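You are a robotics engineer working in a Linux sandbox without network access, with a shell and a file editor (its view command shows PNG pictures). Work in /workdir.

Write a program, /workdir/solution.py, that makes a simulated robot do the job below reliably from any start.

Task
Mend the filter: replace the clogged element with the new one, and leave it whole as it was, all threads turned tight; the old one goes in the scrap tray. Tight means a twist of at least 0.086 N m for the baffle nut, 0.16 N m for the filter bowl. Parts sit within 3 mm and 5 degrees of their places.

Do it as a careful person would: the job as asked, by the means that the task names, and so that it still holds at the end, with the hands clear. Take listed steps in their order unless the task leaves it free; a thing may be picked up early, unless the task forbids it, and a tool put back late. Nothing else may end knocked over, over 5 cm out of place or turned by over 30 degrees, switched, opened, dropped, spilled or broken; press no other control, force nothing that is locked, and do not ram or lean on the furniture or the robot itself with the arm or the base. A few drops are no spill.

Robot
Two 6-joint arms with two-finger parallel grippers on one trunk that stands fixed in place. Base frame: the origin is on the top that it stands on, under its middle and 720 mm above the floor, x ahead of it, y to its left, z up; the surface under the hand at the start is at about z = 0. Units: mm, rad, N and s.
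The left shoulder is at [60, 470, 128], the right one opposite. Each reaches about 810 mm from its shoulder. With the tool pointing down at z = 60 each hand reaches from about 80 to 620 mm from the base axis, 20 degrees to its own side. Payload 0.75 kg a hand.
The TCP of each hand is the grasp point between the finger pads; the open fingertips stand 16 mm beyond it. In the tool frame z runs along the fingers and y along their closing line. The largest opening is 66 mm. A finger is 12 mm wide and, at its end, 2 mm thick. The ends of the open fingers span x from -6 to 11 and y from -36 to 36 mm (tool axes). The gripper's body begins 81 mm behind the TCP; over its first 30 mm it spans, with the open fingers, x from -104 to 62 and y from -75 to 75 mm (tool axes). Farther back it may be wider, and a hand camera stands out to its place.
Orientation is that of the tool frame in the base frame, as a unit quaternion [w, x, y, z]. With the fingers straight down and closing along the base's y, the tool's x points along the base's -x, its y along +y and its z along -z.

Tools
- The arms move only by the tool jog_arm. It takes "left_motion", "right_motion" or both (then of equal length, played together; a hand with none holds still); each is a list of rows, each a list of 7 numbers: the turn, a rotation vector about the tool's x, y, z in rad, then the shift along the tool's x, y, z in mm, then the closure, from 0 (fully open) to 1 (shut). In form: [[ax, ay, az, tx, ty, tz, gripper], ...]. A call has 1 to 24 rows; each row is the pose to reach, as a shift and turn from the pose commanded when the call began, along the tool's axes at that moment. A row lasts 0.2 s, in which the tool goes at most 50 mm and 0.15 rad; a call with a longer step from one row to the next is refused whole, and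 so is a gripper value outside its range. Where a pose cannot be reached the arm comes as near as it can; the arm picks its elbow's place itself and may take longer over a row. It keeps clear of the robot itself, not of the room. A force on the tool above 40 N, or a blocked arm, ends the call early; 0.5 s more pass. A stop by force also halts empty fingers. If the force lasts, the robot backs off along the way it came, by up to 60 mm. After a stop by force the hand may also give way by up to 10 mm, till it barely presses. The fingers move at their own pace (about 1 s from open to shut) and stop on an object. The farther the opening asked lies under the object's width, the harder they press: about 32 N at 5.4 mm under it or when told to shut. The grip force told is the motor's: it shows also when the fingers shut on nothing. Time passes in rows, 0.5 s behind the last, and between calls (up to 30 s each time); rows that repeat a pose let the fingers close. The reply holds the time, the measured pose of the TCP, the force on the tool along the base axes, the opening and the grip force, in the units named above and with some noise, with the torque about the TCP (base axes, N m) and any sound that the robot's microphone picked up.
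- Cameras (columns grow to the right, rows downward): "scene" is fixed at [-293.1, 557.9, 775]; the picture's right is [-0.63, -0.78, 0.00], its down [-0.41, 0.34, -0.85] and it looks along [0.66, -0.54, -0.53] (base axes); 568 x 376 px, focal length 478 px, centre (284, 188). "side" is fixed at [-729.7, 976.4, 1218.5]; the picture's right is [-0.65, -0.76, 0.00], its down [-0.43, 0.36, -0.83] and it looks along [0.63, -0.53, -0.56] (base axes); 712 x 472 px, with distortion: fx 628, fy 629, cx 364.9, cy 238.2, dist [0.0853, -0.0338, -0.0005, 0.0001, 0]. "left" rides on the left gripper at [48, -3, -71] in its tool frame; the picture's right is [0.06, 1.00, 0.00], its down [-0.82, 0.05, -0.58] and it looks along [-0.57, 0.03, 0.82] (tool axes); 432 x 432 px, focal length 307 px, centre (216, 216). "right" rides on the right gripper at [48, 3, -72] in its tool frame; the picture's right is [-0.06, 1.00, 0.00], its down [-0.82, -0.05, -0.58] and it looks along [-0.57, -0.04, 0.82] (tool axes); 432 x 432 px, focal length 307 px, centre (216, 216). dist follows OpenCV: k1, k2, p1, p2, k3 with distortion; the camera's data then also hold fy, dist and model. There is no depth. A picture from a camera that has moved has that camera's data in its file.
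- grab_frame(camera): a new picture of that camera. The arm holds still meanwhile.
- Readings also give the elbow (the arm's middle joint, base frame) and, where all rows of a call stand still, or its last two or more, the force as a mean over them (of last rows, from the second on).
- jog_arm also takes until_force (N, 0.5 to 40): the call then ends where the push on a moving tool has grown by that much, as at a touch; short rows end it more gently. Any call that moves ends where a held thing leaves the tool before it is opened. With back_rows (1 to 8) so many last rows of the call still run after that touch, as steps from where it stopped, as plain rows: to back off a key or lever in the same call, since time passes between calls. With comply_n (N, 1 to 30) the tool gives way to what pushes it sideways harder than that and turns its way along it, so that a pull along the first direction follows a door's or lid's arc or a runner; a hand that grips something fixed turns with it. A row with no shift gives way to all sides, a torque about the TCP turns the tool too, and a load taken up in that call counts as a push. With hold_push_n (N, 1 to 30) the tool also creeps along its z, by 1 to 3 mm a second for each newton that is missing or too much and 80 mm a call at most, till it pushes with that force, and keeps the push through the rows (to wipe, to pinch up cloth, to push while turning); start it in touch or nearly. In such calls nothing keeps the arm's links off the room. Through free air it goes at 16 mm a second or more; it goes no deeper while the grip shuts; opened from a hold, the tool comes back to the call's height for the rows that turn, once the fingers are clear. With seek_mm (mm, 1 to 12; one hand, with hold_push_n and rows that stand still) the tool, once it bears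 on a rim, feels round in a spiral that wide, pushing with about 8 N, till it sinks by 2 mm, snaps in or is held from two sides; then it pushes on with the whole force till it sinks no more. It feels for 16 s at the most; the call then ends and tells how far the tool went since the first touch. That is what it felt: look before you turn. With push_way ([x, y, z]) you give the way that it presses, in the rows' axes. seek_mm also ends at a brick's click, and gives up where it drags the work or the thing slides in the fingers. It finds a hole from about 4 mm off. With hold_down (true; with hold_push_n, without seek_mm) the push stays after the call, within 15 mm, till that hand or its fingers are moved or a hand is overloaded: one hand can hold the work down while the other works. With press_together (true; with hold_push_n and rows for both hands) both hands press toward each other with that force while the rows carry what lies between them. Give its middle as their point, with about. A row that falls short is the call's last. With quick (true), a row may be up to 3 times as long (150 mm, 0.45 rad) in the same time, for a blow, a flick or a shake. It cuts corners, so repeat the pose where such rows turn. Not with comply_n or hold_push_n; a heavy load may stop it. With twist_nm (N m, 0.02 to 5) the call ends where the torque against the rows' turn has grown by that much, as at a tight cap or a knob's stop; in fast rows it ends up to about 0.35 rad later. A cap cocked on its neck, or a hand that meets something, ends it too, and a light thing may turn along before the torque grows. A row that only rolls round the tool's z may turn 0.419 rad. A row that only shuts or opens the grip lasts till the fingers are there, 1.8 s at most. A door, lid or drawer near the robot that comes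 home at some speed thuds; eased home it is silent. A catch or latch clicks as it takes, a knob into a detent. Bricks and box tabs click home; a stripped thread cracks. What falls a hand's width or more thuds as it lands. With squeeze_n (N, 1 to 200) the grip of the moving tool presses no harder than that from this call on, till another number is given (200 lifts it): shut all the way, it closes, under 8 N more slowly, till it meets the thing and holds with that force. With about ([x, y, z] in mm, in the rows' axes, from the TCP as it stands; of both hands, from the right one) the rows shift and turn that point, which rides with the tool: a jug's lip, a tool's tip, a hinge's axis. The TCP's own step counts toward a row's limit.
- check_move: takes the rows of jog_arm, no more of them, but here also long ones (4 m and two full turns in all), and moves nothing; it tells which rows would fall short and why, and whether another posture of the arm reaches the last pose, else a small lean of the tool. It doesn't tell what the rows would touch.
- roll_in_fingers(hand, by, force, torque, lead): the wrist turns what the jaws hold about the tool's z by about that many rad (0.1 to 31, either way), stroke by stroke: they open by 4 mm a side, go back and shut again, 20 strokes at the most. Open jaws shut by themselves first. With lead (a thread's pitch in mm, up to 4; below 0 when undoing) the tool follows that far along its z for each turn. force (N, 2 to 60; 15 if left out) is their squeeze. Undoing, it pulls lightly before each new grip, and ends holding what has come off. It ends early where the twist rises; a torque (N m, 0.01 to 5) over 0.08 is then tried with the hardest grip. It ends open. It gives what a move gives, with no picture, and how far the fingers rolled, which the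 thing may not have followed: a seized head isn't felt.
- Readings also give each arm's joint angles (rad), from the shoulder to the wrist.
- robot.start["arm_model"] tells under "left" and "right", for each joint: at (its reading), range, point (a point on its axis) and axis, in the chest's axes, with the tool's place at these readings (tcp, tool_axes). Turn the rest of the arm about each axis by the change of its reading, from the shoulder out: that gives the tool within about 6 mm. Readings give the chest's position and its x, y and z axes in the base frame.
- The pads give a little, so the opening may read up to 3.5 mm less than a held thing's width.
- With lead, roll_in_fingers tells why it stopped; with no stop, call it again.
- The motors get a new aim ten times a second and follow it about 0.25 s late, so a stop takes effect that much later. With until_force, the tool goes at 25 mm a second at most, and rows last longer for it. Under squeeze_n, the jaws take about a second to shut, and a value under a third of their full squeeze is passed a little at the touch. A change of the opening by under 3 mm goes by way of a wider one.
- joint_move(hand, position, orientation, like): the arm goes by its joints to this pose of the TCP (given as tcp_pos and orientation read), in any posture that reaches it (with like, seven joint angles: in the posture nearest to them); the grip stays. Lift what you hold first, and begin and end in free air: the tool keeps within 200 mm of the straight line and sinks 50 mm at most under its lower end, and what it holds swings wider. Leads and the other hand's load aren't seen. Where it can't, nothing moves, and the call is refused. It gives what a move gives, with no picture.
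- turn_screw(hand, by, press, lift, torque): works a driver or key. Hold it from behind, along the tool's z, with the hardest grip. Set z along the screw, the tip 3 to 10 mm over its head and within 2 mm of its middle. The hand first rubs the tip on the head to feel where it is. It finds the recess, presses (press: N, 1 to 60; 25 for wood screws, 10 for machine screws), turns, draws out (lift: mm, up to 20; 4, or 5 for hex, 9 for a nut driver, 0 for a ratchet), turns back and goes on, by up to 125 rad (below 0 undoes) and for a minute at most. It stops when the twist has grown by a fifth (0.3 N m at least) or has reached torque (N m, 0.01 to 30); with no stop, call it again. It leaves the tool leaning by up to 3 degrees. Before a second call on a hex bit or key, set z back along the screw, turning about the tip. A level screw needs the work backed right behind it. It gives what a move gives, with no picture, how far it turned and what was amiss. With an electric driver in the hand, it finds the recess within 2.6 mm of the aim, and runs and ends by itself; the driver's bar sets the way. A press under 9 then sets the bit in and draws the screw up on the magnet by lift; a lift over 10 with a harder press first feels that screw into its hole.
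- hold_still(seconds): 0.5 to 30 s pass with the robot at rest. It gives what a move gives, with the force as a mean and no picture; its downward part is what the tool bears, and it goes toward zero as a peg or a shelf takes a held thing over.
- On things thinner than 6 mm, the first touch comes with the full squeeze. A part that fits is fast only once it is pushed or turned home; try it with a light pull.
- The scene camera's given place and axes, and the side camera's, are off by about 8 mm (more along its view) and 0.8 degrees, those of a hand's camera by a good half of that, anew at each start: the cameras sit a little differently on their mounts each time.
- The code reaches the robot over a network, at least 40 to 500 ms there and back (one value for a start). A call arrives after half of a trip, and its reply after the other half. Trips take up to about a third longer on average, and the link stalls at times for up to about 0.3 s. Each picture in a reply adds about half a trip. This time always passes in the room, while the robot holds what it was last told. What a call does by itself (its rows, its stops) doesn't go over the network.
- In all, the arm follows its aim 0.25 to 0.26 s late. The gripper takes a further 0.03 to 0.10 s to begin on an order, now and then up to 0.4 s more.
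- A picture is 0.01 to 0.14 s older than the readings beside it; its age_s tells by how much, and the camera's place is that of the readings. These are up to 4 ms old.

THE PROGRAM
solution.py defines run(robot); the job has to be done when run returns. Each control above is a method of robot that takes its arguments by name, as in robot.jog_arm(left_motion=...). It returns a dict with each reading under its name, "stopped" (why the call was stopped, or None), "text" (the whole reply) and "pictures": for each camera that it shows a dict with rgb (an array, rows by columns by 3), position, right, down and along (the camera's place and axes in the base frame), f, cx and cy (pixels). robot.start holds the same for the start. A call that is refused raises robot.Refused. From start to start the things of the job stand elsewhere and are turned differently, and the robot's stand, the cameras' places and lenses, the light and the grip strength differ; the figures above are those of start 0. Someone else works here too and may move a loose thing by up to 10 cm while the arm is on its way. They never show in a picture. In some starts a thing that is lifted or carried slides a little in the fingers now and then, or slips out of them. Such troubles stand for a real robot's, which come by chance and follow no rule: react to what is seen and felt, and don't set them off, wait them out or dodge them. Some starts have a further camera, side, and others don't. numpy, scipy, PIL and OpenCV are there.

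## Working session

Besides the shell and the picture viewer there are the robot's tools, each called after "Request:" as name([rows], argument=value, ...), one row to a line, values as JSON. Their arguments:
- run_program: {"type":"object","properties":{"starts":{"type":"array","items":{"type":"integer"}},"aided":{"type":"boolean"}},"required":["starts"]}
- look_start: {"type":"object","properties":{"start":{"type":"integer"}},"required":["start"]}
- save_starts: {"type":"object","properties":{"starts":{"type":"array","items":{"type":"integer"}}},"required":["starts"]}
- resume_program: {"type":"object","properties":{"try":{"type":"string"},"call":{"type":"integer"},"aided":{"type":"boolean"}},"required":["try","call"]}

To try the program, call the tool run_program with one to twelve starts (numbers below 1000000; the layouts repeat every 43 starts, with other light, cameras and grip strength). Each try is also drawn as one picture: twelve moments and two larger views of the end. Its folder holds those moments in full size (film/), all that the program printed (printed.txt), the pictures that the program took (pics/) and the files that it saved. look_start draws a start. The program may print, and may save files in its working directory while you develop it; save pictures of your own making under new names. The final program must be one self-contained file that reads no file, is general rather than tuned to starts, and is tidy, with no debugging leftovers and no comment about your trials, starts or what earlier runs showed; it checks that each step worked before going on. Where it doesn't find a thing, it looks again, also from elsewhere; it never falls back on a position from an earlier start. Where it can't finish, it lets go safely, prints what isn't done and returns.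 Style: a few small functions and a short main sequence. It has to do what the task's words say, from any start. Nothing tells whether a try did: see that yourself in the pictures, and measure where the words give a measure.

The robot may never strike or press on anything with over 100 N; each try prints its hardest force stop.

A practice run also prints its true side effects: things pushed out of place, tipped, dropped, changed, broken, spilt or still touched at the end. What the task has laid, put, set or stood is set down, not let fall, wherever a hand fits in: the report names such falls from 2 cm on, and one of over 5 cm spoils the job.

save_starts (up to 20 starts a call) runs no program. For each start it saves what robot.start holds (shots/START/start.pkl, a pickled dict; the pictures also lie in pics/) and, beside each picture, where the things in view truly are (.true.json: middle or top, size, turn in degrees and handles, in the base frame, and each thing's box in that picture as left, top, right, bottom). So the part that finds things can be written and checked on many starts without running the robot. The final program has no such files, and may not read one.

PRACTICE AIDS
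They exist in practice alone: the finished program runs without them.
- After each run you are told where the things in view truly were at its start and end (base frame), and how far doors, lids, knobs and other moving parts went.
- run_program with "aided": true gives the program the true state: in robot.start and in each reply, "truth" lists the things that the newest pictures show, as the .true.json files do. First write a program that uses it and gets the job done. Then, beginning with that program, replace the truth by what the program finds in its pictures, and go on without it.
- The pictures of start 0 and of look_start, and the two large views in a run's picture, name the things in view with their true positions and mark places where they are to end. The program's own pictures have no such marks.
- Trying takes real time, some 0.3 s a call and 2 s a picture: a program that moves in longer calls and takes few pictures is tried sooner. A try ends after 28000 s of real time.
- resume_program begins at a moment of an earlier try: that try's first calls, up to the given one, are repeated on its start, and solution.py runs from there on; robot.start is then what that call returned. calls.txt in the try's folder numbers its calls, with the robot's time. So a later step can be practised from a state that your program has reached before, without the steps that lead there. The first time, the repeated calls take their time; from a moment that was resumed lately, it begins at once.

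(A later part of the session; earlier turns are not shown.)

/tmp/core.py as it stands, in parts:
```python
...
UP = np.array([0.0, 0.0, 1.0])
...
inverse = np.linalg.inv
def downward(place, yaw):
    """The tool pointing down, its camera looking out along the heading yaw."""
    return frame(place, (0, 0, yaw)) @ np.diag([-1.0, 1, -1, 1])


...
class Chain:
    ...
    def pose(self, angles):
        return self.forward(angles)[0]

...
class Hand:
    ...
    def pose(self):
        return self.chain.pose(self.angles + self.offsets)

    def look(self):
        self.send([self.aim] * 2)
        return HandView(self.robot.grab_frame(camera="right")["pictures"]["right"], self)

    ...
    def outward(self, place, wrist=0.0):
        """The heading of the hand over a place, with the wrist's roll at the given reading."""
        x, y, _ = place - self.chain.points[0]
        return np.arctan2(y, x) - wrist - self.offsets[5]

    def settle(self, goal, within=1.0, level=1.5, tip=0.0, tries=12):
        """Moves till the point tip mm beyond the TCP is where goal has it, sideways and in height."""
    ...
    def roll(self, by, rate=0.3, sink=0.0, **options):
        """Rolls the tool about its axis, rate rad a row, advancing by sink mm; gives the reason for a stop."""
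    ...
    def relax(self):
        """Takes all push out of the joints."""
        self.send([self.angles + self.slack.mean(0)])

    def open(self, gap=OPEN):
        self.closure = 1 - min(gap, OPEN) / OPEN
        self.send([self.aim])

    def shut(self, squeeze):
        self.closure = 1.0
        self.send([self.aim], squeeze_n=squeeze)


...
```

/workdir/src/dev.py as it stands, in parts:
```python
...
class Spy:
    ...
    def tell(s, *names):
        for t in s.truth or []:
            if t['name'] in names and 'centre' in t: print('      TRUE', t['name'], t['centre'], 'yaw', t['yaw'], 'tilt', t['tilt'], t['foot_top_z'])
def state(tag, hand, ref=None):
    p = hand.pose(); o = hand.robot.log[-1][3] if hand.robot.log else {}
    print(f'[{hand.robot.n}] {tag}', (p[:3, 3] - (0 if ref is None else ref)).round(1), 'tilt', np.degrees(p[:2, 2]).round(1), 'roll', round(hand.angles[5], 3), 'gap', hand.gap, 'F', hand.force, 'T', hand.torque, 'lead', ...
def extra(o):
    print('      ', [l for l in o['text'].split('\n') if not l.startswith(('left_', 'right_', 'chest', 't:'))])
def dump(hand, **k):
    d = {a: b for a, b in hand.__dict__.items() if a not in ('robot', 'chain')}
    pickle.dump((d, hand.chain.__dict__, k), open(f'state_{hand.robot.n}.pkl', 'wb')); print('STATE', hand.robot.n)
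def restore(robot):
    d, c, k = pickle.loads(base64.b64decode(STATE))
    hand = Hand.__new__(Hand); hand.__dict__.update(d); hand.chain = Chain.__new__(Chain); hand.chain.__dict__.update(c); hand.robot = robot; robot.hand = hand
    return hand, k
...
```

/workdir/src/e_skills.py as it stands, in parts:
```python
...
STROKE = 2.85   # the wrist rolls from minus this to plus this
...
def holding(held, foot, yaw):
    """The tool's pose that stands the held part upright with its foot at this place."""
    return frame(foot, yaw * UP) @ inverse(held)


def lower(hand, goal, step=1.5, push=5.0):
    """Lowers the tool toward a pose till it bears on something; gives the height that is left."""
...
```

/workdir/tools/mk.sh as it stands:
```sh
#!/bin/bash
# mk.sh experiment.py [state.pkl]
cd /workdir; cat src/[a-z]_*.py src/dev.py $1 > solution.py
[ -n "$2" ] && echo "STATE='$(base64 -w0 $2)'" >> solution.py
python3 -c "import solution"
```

View /workdir/start0/pics/000_scene.png

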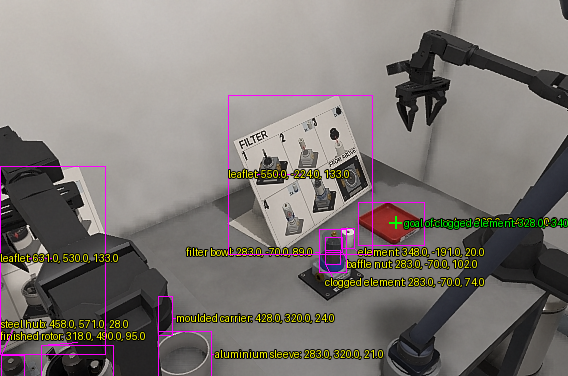

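```bash
cd /workdir && for n in 009 010 011 012 013; do echo "#### $n"; sed -n '/finally: print/,$p' runs/${n}_start0/solution.py | grep -v '^STATE' | tail -n +2 | cut -c1-250; done
```

```text
#### 009
def roll(hand, to, rate=0.3, rise=0, **k):
    by=to-hand.aim[5]; n=int(abs(by)/rate)+1
    for f in range(0,n,24):
        rows=[[0,0,float(by*i/n),0,0,float(-rise*i/n),hand.closure] for i in range(1,min(24,n-f)+1)]
        o=hand.read(hand.robot.jog_arm(right_motion=rows,**k))
        hand.aim=hand.chain.solve(hand.chain.pose(hand.aim)@frame(rows[-1][3:6],rows[-1][:3]),hand.aim+np.eye(6)[5]*rows[-1][2])
        if o['stopped']: hand.aim=hand.angles.copy(); break
    return o
def nudge(hand, d, **k):
    return hand.send([hand.chain.solve(frame(d)@hand.chain.pose(hand.aim),hand.aim)]*2,**k)
def main(robot):
    hand,k=restore(robot); stand=k['stand']; S=stand[:3,3]
    roll(hand,2.8); state('back', hand, S)
    hand.grip(0); state('grip', hand, S)
    for k in range(6): roll(hand,hand.aim[5]-.02); state('tw', hand, S)
    for k in range(4):
        for to in (0,-2.8): roll(hand,to,rise=1.3); state('roll', hand, S)
        hand.look(); robot.tell('filter bowl'); dump(hand, stand=stand)
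        hand.grip(66); roll(hand,2.8); hand.grip(0); state('grip', hand, S)
#### 010
def roll(hand, to, rate=0.3, rise=0, **k):
    by=to-hand.aim[5]; n=int(abs(by)/rate)+1
    for f in range(0,n,24):
        rows=[[0,0,float(by*i/n),0,0,float(-rise*i/n),hand.closure] for i in range(1,min(24,n-f)+1)]
        o=hand.read(hand.robot.jog_arm(right_motion=rows,**k))
        hand.aim=hand.chain.solve(hand.chain.pose(hand.aim)@frame(rows[-1][3:6],rows[-1][:3]),hand.aim+np.eye(6)[5]*rows[-1][2])
        if o['stopped']: hand.aim=hand.angles.copy(); break
    return o
def nudge(hand, d, **k):
    return hand.send([hand.chain.solve(frame(d)@hand.chain.pose(hand.aim),hand.aim)]*2,**k)
def main(robot):
    hand,k=restore(robot); stand=k['stand']; S=stand[:3,3]
    p=hand.pose(); yaw=np.arctan2(S[1]+470, S[0]-60)
    for d in (4,8,16): hand.move(frame(d*UP)@p,5); state('up',hand,S)
    hand.move(frame(80*UP)@p,10); state('up',hand,S)
    roll(hand,-.11); hand.look(); state('up',hand,S); robot.tell('filter bowl')
    P=np.array([170,-220,0.]); y2=np.arctan2(P[1]+470, P[0]-60)
    hand.move(downward(P+208*UP,y2)); hand.settle(downward(P+100*UP,y2),1.5); hand.look(); state('over',hand,P); robot.tell('filter bowl')
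    for z in (92,88,84,82,80,78,76): hand.move(downward(P+z*UP,y2),5); state(f'dn{z}',hand,P)
    hand.look(); robot.tell('filter bowl')
    hand.slack=pickle.loads(base64.b64decode(STATE))[0]['slack']
    hand.send([hand.angles+hand.slack.mean(0)]); hand.grip(66); state('open',hand,P)
    hand.move(downward(P+150*UP,y2),15); hand.look(); robot.tell('filter bowl')
    hand.move(downward(S+150*UP-50*heading(yaw),yaw)); hand.look()
    hand.move(downward(S+100*UP-70*heading(yaw),yaw)); hand.look()
    hand.move(downward(S+150*UP-50*heading(yaw),yaw));
    hand.settle(downward(S+140*UP,yaw),1.5); hand.look()
    hand.settle(downward(S+116*UP,yaw),.7); hand.look(); state('nut',hand,S)
    dump(hand, stand=stand)
#### 011
def roll(hand, to, rate=0.3, rise=0, **k):
    by=to-hand.aim[5]; n=int(abs(by)/rate)+1
    for f in range(0,n,24):
        rows=[[0,0,float(by*i/n),0,0,float(-rise*i/n),hand.closure] for i in range(1,min(24,n-f)+1)]
        o=hand.read(hand.robot.jog_arm(right_motion=rows,**k))
        hand.aim=hand.chain.solve(hand.chain.pose(hand.aim)@frame(rows[-1][3:6],rows[-1][:3]),hand.aim+np.eye(6)[5]*rows[-1][2])
        if o['stopped']: hand.aim=hand.angles.copy(); break
    return o
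def nudge(hand, d, **k):
    return hand.send([hand.chain.solve(frame(d)@hand.chain.pose(hand.aim),hand.aim)]*2,**k)
def main(robot):
    hand,k=restore(robot); stand=k['stand']; S=stand[:3,3]; yaw=np.arctan2(S[1]+470, S[0]-60)
    sl=hand.slack.copy()
    roll(hand,2.8); y=yaw_of(hand.pose())
    for k in range(14):
        hand.settle(downward(S+(116+k*.9)*UP,y),.7)
        hand.grip(0); state('grip', hand, S)
        if k==0:
            hand.look()
            for i in range(4): roll(hand,hand.aim[5]-.02); state('tw', hand, S)
        roll(hand,-2.8,rise=1); state('roll', hand, S)
        z=hand.pose()[2,3]; nudge(hand,6*UP); state('pull', hand, S)
        hand.look(); robot.tell('baffle nut')
        if hand.pose()[2,3]-z>2.5 and k>2: break
        nudge(hand,-6*UP)
        hand.grip(40); roll(hand,2.8)
    dump(hand, stand=stand)
#### 012
def roll(hand, to, rate=0.3, rise=0, **k):
    by=to-hand.aim[5]; n=int(abs(by)/rate)+1
    for f in range(0,n,24):
        rows=[[0,0,float(by*i/n),0,0,float(-rise*i/n),hand.closure] for i in range(1,min(24,n-f)+1)]
        o=hand.read(hand.robot.jog_arm(right_motion=rows,**k))
        hand.aim=hand.chain.solve(hand.chain.pose(hand.aim)@frame(rows[-1][3:6],rows[-1][:3]),hand.aim+np.eye(6)[5]*rows[-1][2])
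        if o['stopped']: hand.aim=hand.angles.copy(); break
    return o
def nudge(hand, d, **k):
    return hand.send([hand.chain.solve(frame(d)@hand.chain.pose(hand.aim),hand.aim)]*2,**k)
def putdown(hand,P,y,z0,gap):
    sl=hand.slack.copy()
    hand.settle(downward(P+(z0+10)*UP,y),1.5); hand.look()
    for z in np.arange(z0+6,z0-8,-1.5):
        hand.move(downward(P+z*UP,y),5)
        if hand.force[2]>10: break
    state('down',hand,P); hand.slack=sl
    hand.send([hand.angles+hand.slack.mean(0)]); hand.grip(gap)
    hand.move(downward(P+(z0+50)*UP,y),15); hand.look()
def radial(P): return np.arctan2(P[1]+470, P[0]-60)
def main(robot):
    hand,k=restore(robot); stand=k['stand']; S=stand[:3,3]; yaw=radial(S)
    hand.move(frame(30*UP)@hand.pose(),10); roll(hand,-.11)
    N=np.array([150,-120,0.]); hand.move(downward(N+155*UP,radial(N))); putdown(hand,N,radial(N),25,45); robot.tell('baffle nut')
    hand.move(downward(N+150*UP,radial(N))); hand.settle(downward(S+150*UP,yaw),1.5); hand.look()
    hand.settle(downward(S+92*UP,yaw),.8); hand.grip(0,squeeze_n=15); state('old',hand,S); hand.look()
    hand.move(downward(S+160*UP,yaw),6); state('up',hand,S); hand.look(); robot.tell('clogged element')
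    T=np.array([321,-340,0.]); hand.move(downward(T+160*UP,radial(T))); putdown(hand,T,radial(T),42,66); robot.tell('clogged element')
    hand.move(downward(T+160*UP,radial(T)))
    hand.move(downward(S+150*UP-50*heading(yaw),yaw)); hand.look()
    hand.move(downward(S+95*UP-50*heading(yaw),yaw)); hand.look()
    hand.move(downward(S+150*UP-50*heading(yaw),yaw))
    E=np.array([341,-189,0.]); hand.settle(downward(E+150*UP,radial(E)),3); hand.settle(downward(E+75*UP,radial(E)),1.5); hand.look()
    dump(hand, stand=stand)
#### 013
def pick(hand,part,P,y):
    travel(hand,downward(P+150*UP-30*heading(y),y),160)
    P=spot_part(hand.look(),part,P,120)
    hand.open(part.width+24); hand.settle(downward(P+(part.height+35)*UP,y),1.5,3)
    P=spot_part(hand.look(),part,P,20)
    hand.settle(downward(P+part.hold*UP,y),.6,1); state('at',hand,P); fit_part(hand.look(),part,frame(P),STANDING)
    hand.shut(32 if part is not NEW else 20); state('shut',hand,P); h=in_hand(hand,part); print(h[:3,3],np.degrees(h[:2,2]))
    hand.move(frame(20*UP)@hand.pose(),6)
    return h
def main(robot):
    hand,k=restore(robot); stand=k['stand']; S=stand[:3,3]
    hand.slack=np.array([[-5,-33,-10,9,-8,-9],[1,3,7,14,5,3]])/1000
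    P=candidates(View(robot.grab_frame(camera='scene')['pictures']['scene']),NEW,S,260)[0]
    h=pick(hand,NEW,P,hand.outward(P,.9)); y=hand.outward(S)
    travel(hand,holding(h,S+112*UP,y),170); h=in_hand(hand,NEW,h); print(h[:3,3],np.degrees(h[:2,2]))
    hand.settle(holding(h,S+106*UP,y),.6,1.5,tip=36); hand.look(); robot.tell('element')
    left=lower(hand,holding(h,S+94*UP,y),2.5)
    if left<3: lower(hand,holding(h,S+50*UP,y),4)
    hand.look(); robot.tell('element'); hand.relax(); hand.open(50); hand.move(frame(60*UP)@hand.pose(),15); hand.look(); robot.tell('element')
    N=np.array([150,-120,0.]); h=pick(hand,NUT,N,hand.outward(N,-.3))
    y=hand.outward(S,-STROKE)
    travel(hand,holding(h,S+112*UP,y),150); h=in_hand(hand,NUT,h); print(h[:3,3],np.degrees(h[:2,2]))
    dump(hand,stand=stand,h=h); print(robot.settles)
```

```bash
cd /workdir && grep -v '^ *$' runs/011_start0/printed.txt | cut -c1-220 | head -60;  grep -v '^ *$' runs/009_start0/printed.txt | cut -c1-220 | head -30
```

```text
[6] grip [ -0.1  -0.2 114.5] tilt [-0.1  0.1] roll 2.797 gap 26.1 F [2.2 8.2 0.2] T [-0.22  0.1   0.02] lead [ -6. -33.   4.  12.  -4.  -7.] None 160.4
[9] tw [ -0.1  -0.2 114.4] tilt [-0.1  0.2] roll 2.783 gap 26.1 F [ 5.2 15.1 -0.6] T [-0.49 -0.07 -0.18] lead [ -6. -31.   1.  11.   0. -14.] None 163.1
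[10] tw [ -0.1  -0.2 114.5] tilt [-0.3  0.3] roll 2.765 gap 26.1 F [ 3.8  9.7 -0.2] T [-0.19 -0.29 -0.15] lead [ -5. -31.   2.   8.  -1. -16.] None 164.1
[11] tw [ -0.1  -0.2 114.5] tilt [-0.3  0.3] roll 2.75 gap 26.1 F [-0.6 -0.3 -4.9] T [ 0.4  -0.09 -0.15] lead [ -5. -31.   2.   8.  -1. -21.] None 165.1
[12] tw [ -0.1  -0.2 114.5] tilt [-0.2  0.2] roll 2.728 gap 26.1 F [-1.3  1.4 -5.8] T [ 0.4  -0.07 -0.14] lead [ -5. -32.   3.  10.  -2. -19.] None 166.1
[13] roll [ -0.1  -0.1 115.7] tilt [-0.1  0.4] roll -2.783 gap 26.1 F [ 1.7  7.3 -4.7] T [-0.1  -0.11 -0.04] lead [ -5. -29.   0.   9.   2. -17.] None 170.8
[14] pull [ -0.2  -0.1 115.8] tilt [-0.1  0.3] roll -2.791 gap 26.1 F [ -3.1  -4.  -22. ] T [ 0.46 -0.44 -0.04] lead [ -6. -34. -13.  11.  19.  -9.] None 171.9
      TRUE baffle nut [283.0, -70.0, 103.0] yaw -130.0 tilt 0 [95.0, 111.0]
[22] grip [ -0.2   0.3 117.3] tilt [-0.1 -0.2] roll 2.795 gap 26.7 F [ -7.5 -13.4   0.8] T [ 0.45 -0.21  0.02] lead [-1.  0. -7. 10. -2. -5.] None 183.9
[23] roll [ -0.1   0.3 118.1] tilt [-0.  -0.7] roll -2.782 gap 26.7 F [-2.6 -5.4  2.6] T [-0.41 -0.11  0.01] lead [ -2.  -5.  -0.  15. -11. -18.] None 188.5
[24] pull [ -0.1   0.3 118.1] tilt [-0.1 -0.7] roll -2.791 gap 26.7 F [ -7.6 -13.1 -10.6] T [ 0.43 -0.28  0.02] lead [ -2. -10. -12.  13.   5.  -9.] None 189.7
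      TRUE baffle nut [283.0, -70.0, 104.0] yaw -169.0 tilt 0 [96.0, 112.0]
[31] grip [ -0.4  -0.4 117.3] tilt [-0.4  0.2] roll 2.794 gap 26.7 F [ 2.8  8.8 -0.2] T [-0.29  0.   -0.01] lead [ -4. -31.   3.   7.  -2.  -4.] None 200.8
[32] roll [ -0.5  -0.1 118.1] tilt [-0.2  0.3] roll -2.789 gap 26.7 F [ 2.2  7.  -0.3] T [-0.06 -0.17  0.03] lead [ -5. -30.   1.   9.   2. -11.] None 205.4
[33] pull [ -0.5  -0.1 118.2] tilt [-0.2  0.1] roll -2.79 gap 26.7 F [ -2.4  -0.3 -15.8] T [ 0.52 -0.31  0.01] lead [ -6. -35. -12.  10.  18. -10.] None 206.6
      TRUE baffle nut [283.0, -70.0, 105.0] yaw 150.0 tilt 0 [97.0, 113.0]
[46] grip [ -0.5  -0.5 118.8] tilt [ 0.2 -0.1] roll 2.802 gap 26.1 F [ 8.2 15.3  0.2] T [-0.27  0.12 -0.01] lead [ -1. -33.   6.  12.   5.  -8.] None 223.8
[47] roll [ -0.8  -0.3 119.8] tilt [ 0.2 -0.1] roll -2.783 gap 26.1 F [ 3.9  5.1 -5.1] T [ 0.58 -0.04 -0.01] lead [ -1. -33.   6.  11.   5. -17.] None 228.4
[48] pull [ -0.9  -0.3 119.8] tilt [ 0.3 -0.1] roll -2.792 gap 26.1 F [  1.    0.1 -20.8] T [ 0.6  -0.29 -0.02] lead [ -2. -35. -10.  12.  25.  -8.] None 229.6
      TRUE baffle nut [283.0, -70.0, 106.0] yaw 110.0 tilt 0 [98.0, 114.0]
[57] grip [ -0.2   0.2 119.4] tilt [-0.1  0.1] roll 2.797 gap 26.7 F [ 6.7 14.   1.2] T [-0.37 -0.1  -0.01] lead [ -6. -36.  10.  12.  -2.  -5.] None 243.1
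[58] roll [ -0.2  -0.1 120.3] tilt [-0.2  0.1] roll -2.782 gap 26.7 F [ 8.8 18.8  0.8] T [-0.46  0.07 -0.07] lead [ -5. -34.   7.  11.   0. -18.] None 247.7
[59] pull [ -0.3  -0.1 120.4] tilt [-0.2  0.1] roll -2.788 gap 26.7 F [  1.3   2.6 -15.2] T [ 0.51 -0.28  0.  ] lead [ -5. -38.  -7.  11.  18. -12.] None 248.9
      TRUE baffle nut [283.0, -70.0, 106.0] yaw 71.0 tilt 0 [98.0, 114.0]
[66] grip [ -0.1   1.4 121. ] tilt [ 0.3 -0.1] roll 2.802 gap 26.7 F [ -5.5 -10.2  -1. ] T [ 0.31 -0.01  0.  ] lead [ -2.  -1.  -4.  13.  -3. -11.] None 259.9
[67] roll [  0.7   0.9 121.8] tilt [ 0.3 -0.2] roll -2.785 gap 26.4 F [ -4.5 -10.2  -0.4] T [-0.12 -0.09  0.  ] lead [ -1.  -2.  -3.  15.  -5. -15.] None 264.5
[68] pull [  0.7   1.  121.8] tilt [ 0.1 -0.5] roll -2.794 gap 26.4 F [ -6.2 -12.7  -8.2] T [ 0.58 -0.25  0.05] lead [ -0. -11.  -9.  14.   3.  -6.] None 265.7
      TRUE baffle nut [283.0, -70.0, 107.0] yaw 29.0 tilt 0 [99.0, 115.0]
[76] grip [ -0.4   0.2 120.5] tilt [ 0.3 -0.1] roll 2.799 gap 26.1 F [ -6.3 -14.   -0.4] T [0.37 0.02 0.02] lead [ -2.   1. -10.  15.  -2.  -8.] None 277.8
[77] roll [  0.    0.7 121.4] tilt [ 0.2 -0.5] roll -2.786 gap 26.1 F [ -6.  -13.   -2.1] T [ 0.01 -0.11  0.01] lead [ -2.  -6.  -1.  15. -11. -14.] None 282.4
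[78] pull [  0.    0.8 123.3] tilt [ 0.2 -0.5] roll -2.79 gap 26.1 F [ -6.5 -11.4  -4.8] T [ 0.26 -0.2  -0.01] lead [ -2.  -9. -10.  15.   1. -10.] None 283.6
      TRUE baffle nut [283.0, -69.0, 111.0] yaw -11.0 tilt 1 [102.0, 119.0]
[85] grip [  0.1  -0.8 123.6] tilt [-0.1  0.2] roll 2.795 gap 26.4 F [ 6.3 14.1  1.2] T [-0.33  0.12  0.02] lead [ -3. -31.   6.  10.  -3.  -3.] None 294.7
[86] roll [ -0.6  -0.6 124.7] tilt [-0.2  0.3] roll -2.789 gap 26.4 F [ 4.5 13.   0.3] T [-0.2   0.06 -0.04] lead [ -3. -30.   6.   9.  -4. -10.] None 299.3
[87] pull [ -0.9  -0.6 125. ] tilt [-0.2  0.3] roll -2.795 gap 26.4 F [ 0.8  2.7 -7.3] T [ 0.39 -0.28  0.01] lead [ -4. -33.  -9.   9.  14.  -5.] None 300.5
      TRUE baffle nut [283.0, -71.0, 110.0] yaw -46.0 tilt 0 [102.0, 118.0]
[101] grip [ -1.1  -1.7 120.6] tilt [ 0.1 -0.4] roll 2.801 gap 26.7 F [ 0.4 -0.7  4.1] T [0.03 0.03 0.  ] lead [-0.  1.  6. 17. -6. -7.] None 318.9
[102] roll [ -1.7  -0.8 120.6] tilt [-0.  -0.3] roll -2.784 gap 26.7 F [ 0.2 -1.   5.2] T [ 0.37 -0.16 -0.05] lead [ -2.  -1.   6.  15.  -4. -16.] None 323.5
[103] pull [ -2.2  -1.2 121.4] tilt [-0.1 -0.6] roll -2.791 gap 26.7 F [-2.7 -6.7 -4.6] T [ 0.42 -0.23  0.  ] lead [ -2.  -7.  -3.  15.   5. -10.] None 324.7
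      TRUE baffle nut [283.0, -70.0, 109.0] yaw -87.0 tilt 1 [101.0, 117.0]
[117] grip [ -0.5  -0.7 122.4] tilt [ 0.1 -0.2] roll 2.8 gap 26.4 F [ 9.2 13.6  0.6] T [-0.27  0.31 -0.01] lead [  1. -35.   5.  13.  -2.  -7.] None 343.2
[118] roll [ -1.1  -0.5 124.1] tilt [ 0.2 -0.1] roll -2.787 gap 26.4 F [5.8 8.1 0.1] T [0.04 0.01 0.03] lead [ -0. -33.   3.  13.  -1. -13.] None 347.8
[119] pull [ -1.4  -0.8 125.5] tilt [-0.  -0.3] roll -2.791 gap 26.4 F [ 0.8  0.6 -9.2] T [ 0.31 -0.23 -0.02] lead [ -0. -37.  -6.  12.   8.  -9.] None 349.0
      TRUE baffle nut [282.0, -70.0, 112.0] yaw 24.0 tilt 0 [104.0, 120.0]
[126] grip [  0.3  -0.  125.9] tilt [0.  0.1] roll 2.797 gap 26.7 F [ -7.1 -13.6  -0.4] T [ 0.3  -0.1   0.03] lead [-3. -1. -7. 11. -2. -3.] None 359.9
[127] roll [  0.3   0.4 126.7] tilt [-0.2 -0.1] roll -2.784 gap 26.4 F [-4.2 -6.7  0.9] T [-0.06  0.12 -0.04] lead [ -3.  -5.  -1.   9.  -8. -16.] None 364.6
[128] pull [  0.5   0.4 129.1] tilt [-0.1 -0.2] roll -2.787 gap 26.4 F [ -6.6 -12.2  -5.4] T [ 0.32 -0.1   0.01] lead [ -4.  -8.  -9.  12.   3. -13.] None 365.8
      TRUE baffle nut [284.0, -69.0, 112.0] yaw -18.0 tilt 0 [103.0, 120.0]
STATE 130
[1] back [  0.6   1.3 115. ] tilt [0.2 0. ] roll 2.793 gap 66.0 F [ 1.7  2.9 -3.1] T [-0.22  0.08  0.03] lead [ -0. -31.   0.  11.  -8.   7.] None 45.7
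[2] grip [  0.1   1.5 115.1] tilt [0.2 0. ] roll 2.802 gap 52.1 F [-1.6 -1.1 -3.1] T [ 0.11 -0.13  0.03] lead [ -2. -31.   0.  11.  -9.  -2.] None 47.4
[3] tw [  0.1   1.5 115.1] tilt [0.2 0. ] roll 2.802 gap 52.1 F [-1.6 -1.  -2.8] T [-0.02 -0.18 -0.27] lead [ -2. -31.   0.  11.  -8. -22.] None 48.4
[4] tw [  0.1   1.5 115.1] tilt [0.2 0. ] roll 2.787 gap 52.1 F [-2.   0.5 -1.2] T [-0.07 -0.31 -0.29] lead [ -2. -31.   0.  11.  -8. -27.] None 49.4
[5] tw [  0.1   1.5 115.1] tilt [0.1 0.1] roll 2.769 gap 52.1 F [-1.8 -1.5 -1.2] T [-0.03 -0.36 -0.32] lead [ -1. -30.  -1.   9.  -7. -29.] None 50.4
[6] tw [  0.1   1.5 115.1] tilt [0.2 0.1] roll 2.747 gap 52.1 F [-2.1 -1.5 -2.3] T [ 0.02 -0.41 -0.31] lead [ -1. -30.  -1.  11.  -7. -28.] None 51.4
[7] tw [ -0.    1.5 115.1] tilt [0.2 0.1] roll 2.726 gap 52.1 F [-1.8 -0.9 -2.3] T [-0.01 -0.41 -0.3 ] lead [ -1. -30.  -1.  11.  -7. -26.] None 52.4
[8] tw [ -0.    1.5 115.1] tilt [0.2 0.1] roll 2.71 gap 52.1 F [-2.1 -0.3 -1.7] T [ 0.02 -0.44 -0.36] lead [ -1. -30.  -1.  10.  -7. -31.] None 53.4
[9] roll [ -1.   -1.5 115.8] tilt [ 0.  -0.5] roll 0.012 gap 52.1 F [-0.8 -1.5 -0.2] T [ 0.07 -0.09 -0.08] lead [ -2. -27.  -7.  13. -14. -12.] None 56.2
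[10] roll [  1.    0.9 116.8] tilt [0.3 0.2] roll -2.785 gap 52.1 F [ 0.6 -2.  -6.2] T [-0.09 -0.09 -0.04] lead [  1. -29.  -5.  12.  -1. -15.] None 59.0
      TRUE filter bowl [283.0, -70.0, 90.0] yaw -130.0 tilt 0 [44.0, 137.0]
STATE 12
[15] grip [  0.1   2.1 119.5] tilt [0.4 0.5] roll 2.804 gap 52.8 F [-0.3  3.2 -0.4] T [ 0.02 -0.26  0.01] lead [ -2. -25.  -2.  10.  -3.  -4.] None 68.4
[16] roll [ -1.6  -2.2 120.2] tilt [-0.1 -0.6] roll 0.021 gap 52.8 F [ -5.8 -11.8   0.2] T [ 0.37 -0.06 -0.03] lead [ -1. -24.  -6.  12. -20. -21.] None 71.2
[17] roll [  1.3   1.3 121.1] tilt [0.5 0.5] roll -2.784 gap 52.8 F [ 0.9  1.8 -1.3] T [-0.44  0.   -0.03] lead [  1. -25.  -6.  12.   2. -16.] None 74.0
      TRUE filter bowl [283.0, -70.0, 92.0] yaw -170.0 tilt 0 [46.0, 139.0]
STATE 19
[22] grip [  0.4   2.2 123.3] tilt [0.5 0.6] roll 2.804 gap 52.8 F [-1.6 -4.6 -1.2] T [ 0.26 -0.13  0.07] lead [ -1. -24.   1.  11.  -5.  -4.] None 83.6
[23] roll [ -0.9   0.2 124.6] tilt [0.2 0.1] roll 0.018 gap 52.5 F [ 0.9 -0.1  1.1] T [-0.38  0.3  -0.06] lead [ -2. -23.  -2.  11. -13. -18.] None 86.4
[24] roll [  0.1   0.  125.1] tilt [0.4 0.1] roll -2.781 gap 52.5 F [ 1.7  3.3 -0.7] T [-0.4   0.26  0.  ] lead [ -1. -23.  -4.  14.  -8. -19.] None 89.2
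      TRUE filter bowl [282.0, -71.0, 94.0] yaw 151.0 tilt 2 [46.0, 142.0]
STATE 26
[29] grip [  0.4   1.7 127.1] tilt [0.6 0.7] roll 2.804 gap 52.1 F [-1.1 -2.6 -0.2] T [ 0.13 -0.12 -0.01] lead [ -1. -20.  -3.  13.  -2.  -4.] None 98.4
[30] roll [ -0.9   0.3 127.3] tilt [0.3 0.3] roll 0.011 gap 52.1 F [-2.9 -7.3 -4.2] T [-0.01  0.06 -0.02] lead [ -2. -20.  -5.  11.  -8. -11.] None 101.3
[31] roll [ -0.7  -0.8 128.1] tilt [ 0.3 -0.1] roll -2.785 gap 52.1 F [-2.4 -7.  -2.6] T [-0.51  0.26 -0.01] lead [ -1. -22.  -4.  13. -14. -15.] None 104.1
      TRUE filter bowl [282.0, -71.0, 94.0] yaw 112.0 tilt 2 [46.0, 142.0]
STATE 33
[36] grip [  0.3   2.  129.5] tilt [0.7 0.8] roll 2.805 gap 52.5 F [2.5 6.5 0.3] T [-0.31  0.1   0.01] lead [ -2. -20.  -3.  13.   0.  -5.] None 113.4
```

```bash
cd /workdir && cat > /tmp/e1.py <<'E'
def main(robot):
    hand,k=restore(robot); stand=k['stand']; S=stand[:3,3]; h=k['h']
    h=inverse(downward(19.6*UP,0)); h[:2,3]=(0,-.17)
    y=hand.outward(S,-STROKE)
    hand.settle(holding(h,S+106*UP,y),.6,1.5,tip=19.6); state('over',hand,S); hand.look(); robot.tell('baffle nut')
    left=lower(hand,holding(h,S+96*UP,y),1.2)
    hand.look(); robot.tell('baffle nut'); dump(hand,stand=stand,h=h)
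    for k in range(10):
        z=hand.pose()[2,3]
        for i in range(4):
            st=hand.roll(STROKE/2,.15,sink=.25,twist_nm=.12); state('roll',hand,S); extra(robot.log[-1][3])
            if st: break
        hand.look(); robot.tell('baffle nut')
        if st: break
        hand.relax(); hand.open(38); hand.roll(-STROKE-hand.aim[5]); 
        hand.settle(downward(S+(122-k*.9)*UP,y),.7); dump(hand,stand=stand); hand.shut(32); state('grip',hand,S)
    dump(hand,stand=stand)
    for i in range(30):
        hand.roll(.015); state('tw',hand,S); extra(robot.log[-1][3])
        if i%5==4: hand.look(); robot.tell('baffle nut')
E
tools/mk.sh /tmp/e1.py runs/013_start0/state_75.pkl
```

```text
(no output)
```

Request:
resume_program(try="013_start0", call=370, aided=true)

```text
start 0: the program ran to its end; ended at 748 s after 131 calls; force stops 0; side effects: af baffle is still touched; picture: runs/014_start0/film.png
truly, at the start (base frame, mm): element middle [348.0, -191.0, 20.0], turned 90.0 degrees; baffle nut middle [283.0, -70.0, 102.0], turned -90.0 degrees; filter bowl middle [283.0, -70.0, 89.0], turned -90.0 degrees; clogged element middle [283.0, -70.0, 74.0], turned -90.0 degrees; scrap tray top [328.0, -340.0, 4.0], turned -90.0 degrees; finished rotor middle [318.0, 490.0, 95.0], turned -90.0 degrees; steel hub middle [458.0, 571.0, 28.0], turned -90.0 degrees; scrap tray middle [328.0, -340.0, 10.0], turned -90.0 degrees; moulded carrier middle [428.0, 320.0, 24.0], turned -90.0 degrees; leaflet middle [631.0, 530.0, 133.0], turned -90.0 degrees; aluminium sleeve middle [283.0, 320.0, 21.0], turned -90.0 degrees; leaflet middle [550.0, -224.0, 133.0], turned -81.0 degrees; yellow tray middle [308.0, 680.0, 10.0], turned -90.0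 degrees
truly, at the end (base frame, mm): element middle [283.0, -70.0, 74.0], turned 152.0 degrees; baffle nut middle [283.0, -70.0, 102.0], turned -54.0 degrees; filter bowl middle [178.0, -219.0, 47.0], turned -38.0 degrees; clogged element middle [328.0, -341.0, 24.0], turned -126.0 degrees; scrap tray top [328.0, -340.0, 4.0], turned -90.0 degrees; finished rotor middle [318.0, 490.0, 95.0], turned -90.0 degrees; steel hub middle [458.0, 571.0, 28.0], turned -90.0 degrees; scrap tray middle [328.0, -340.0, 10.0], turned -90.0 degrees; leaflet middle [550.0, -224.0, 133.0], turned -81.0 degrees; moulded carrier middle [428.0, 320.0, 24.0], turned -90.0 degrees; leaflet middle [631.0, 530.0, 133.0], turned -90.0 degrees; aluminium sleeve middle [283.0, 320.0, 21.0], turned -90.0 degrees; yellow tray middle [308.0, 680.0, 10.0], turned -90.0 degrees
```

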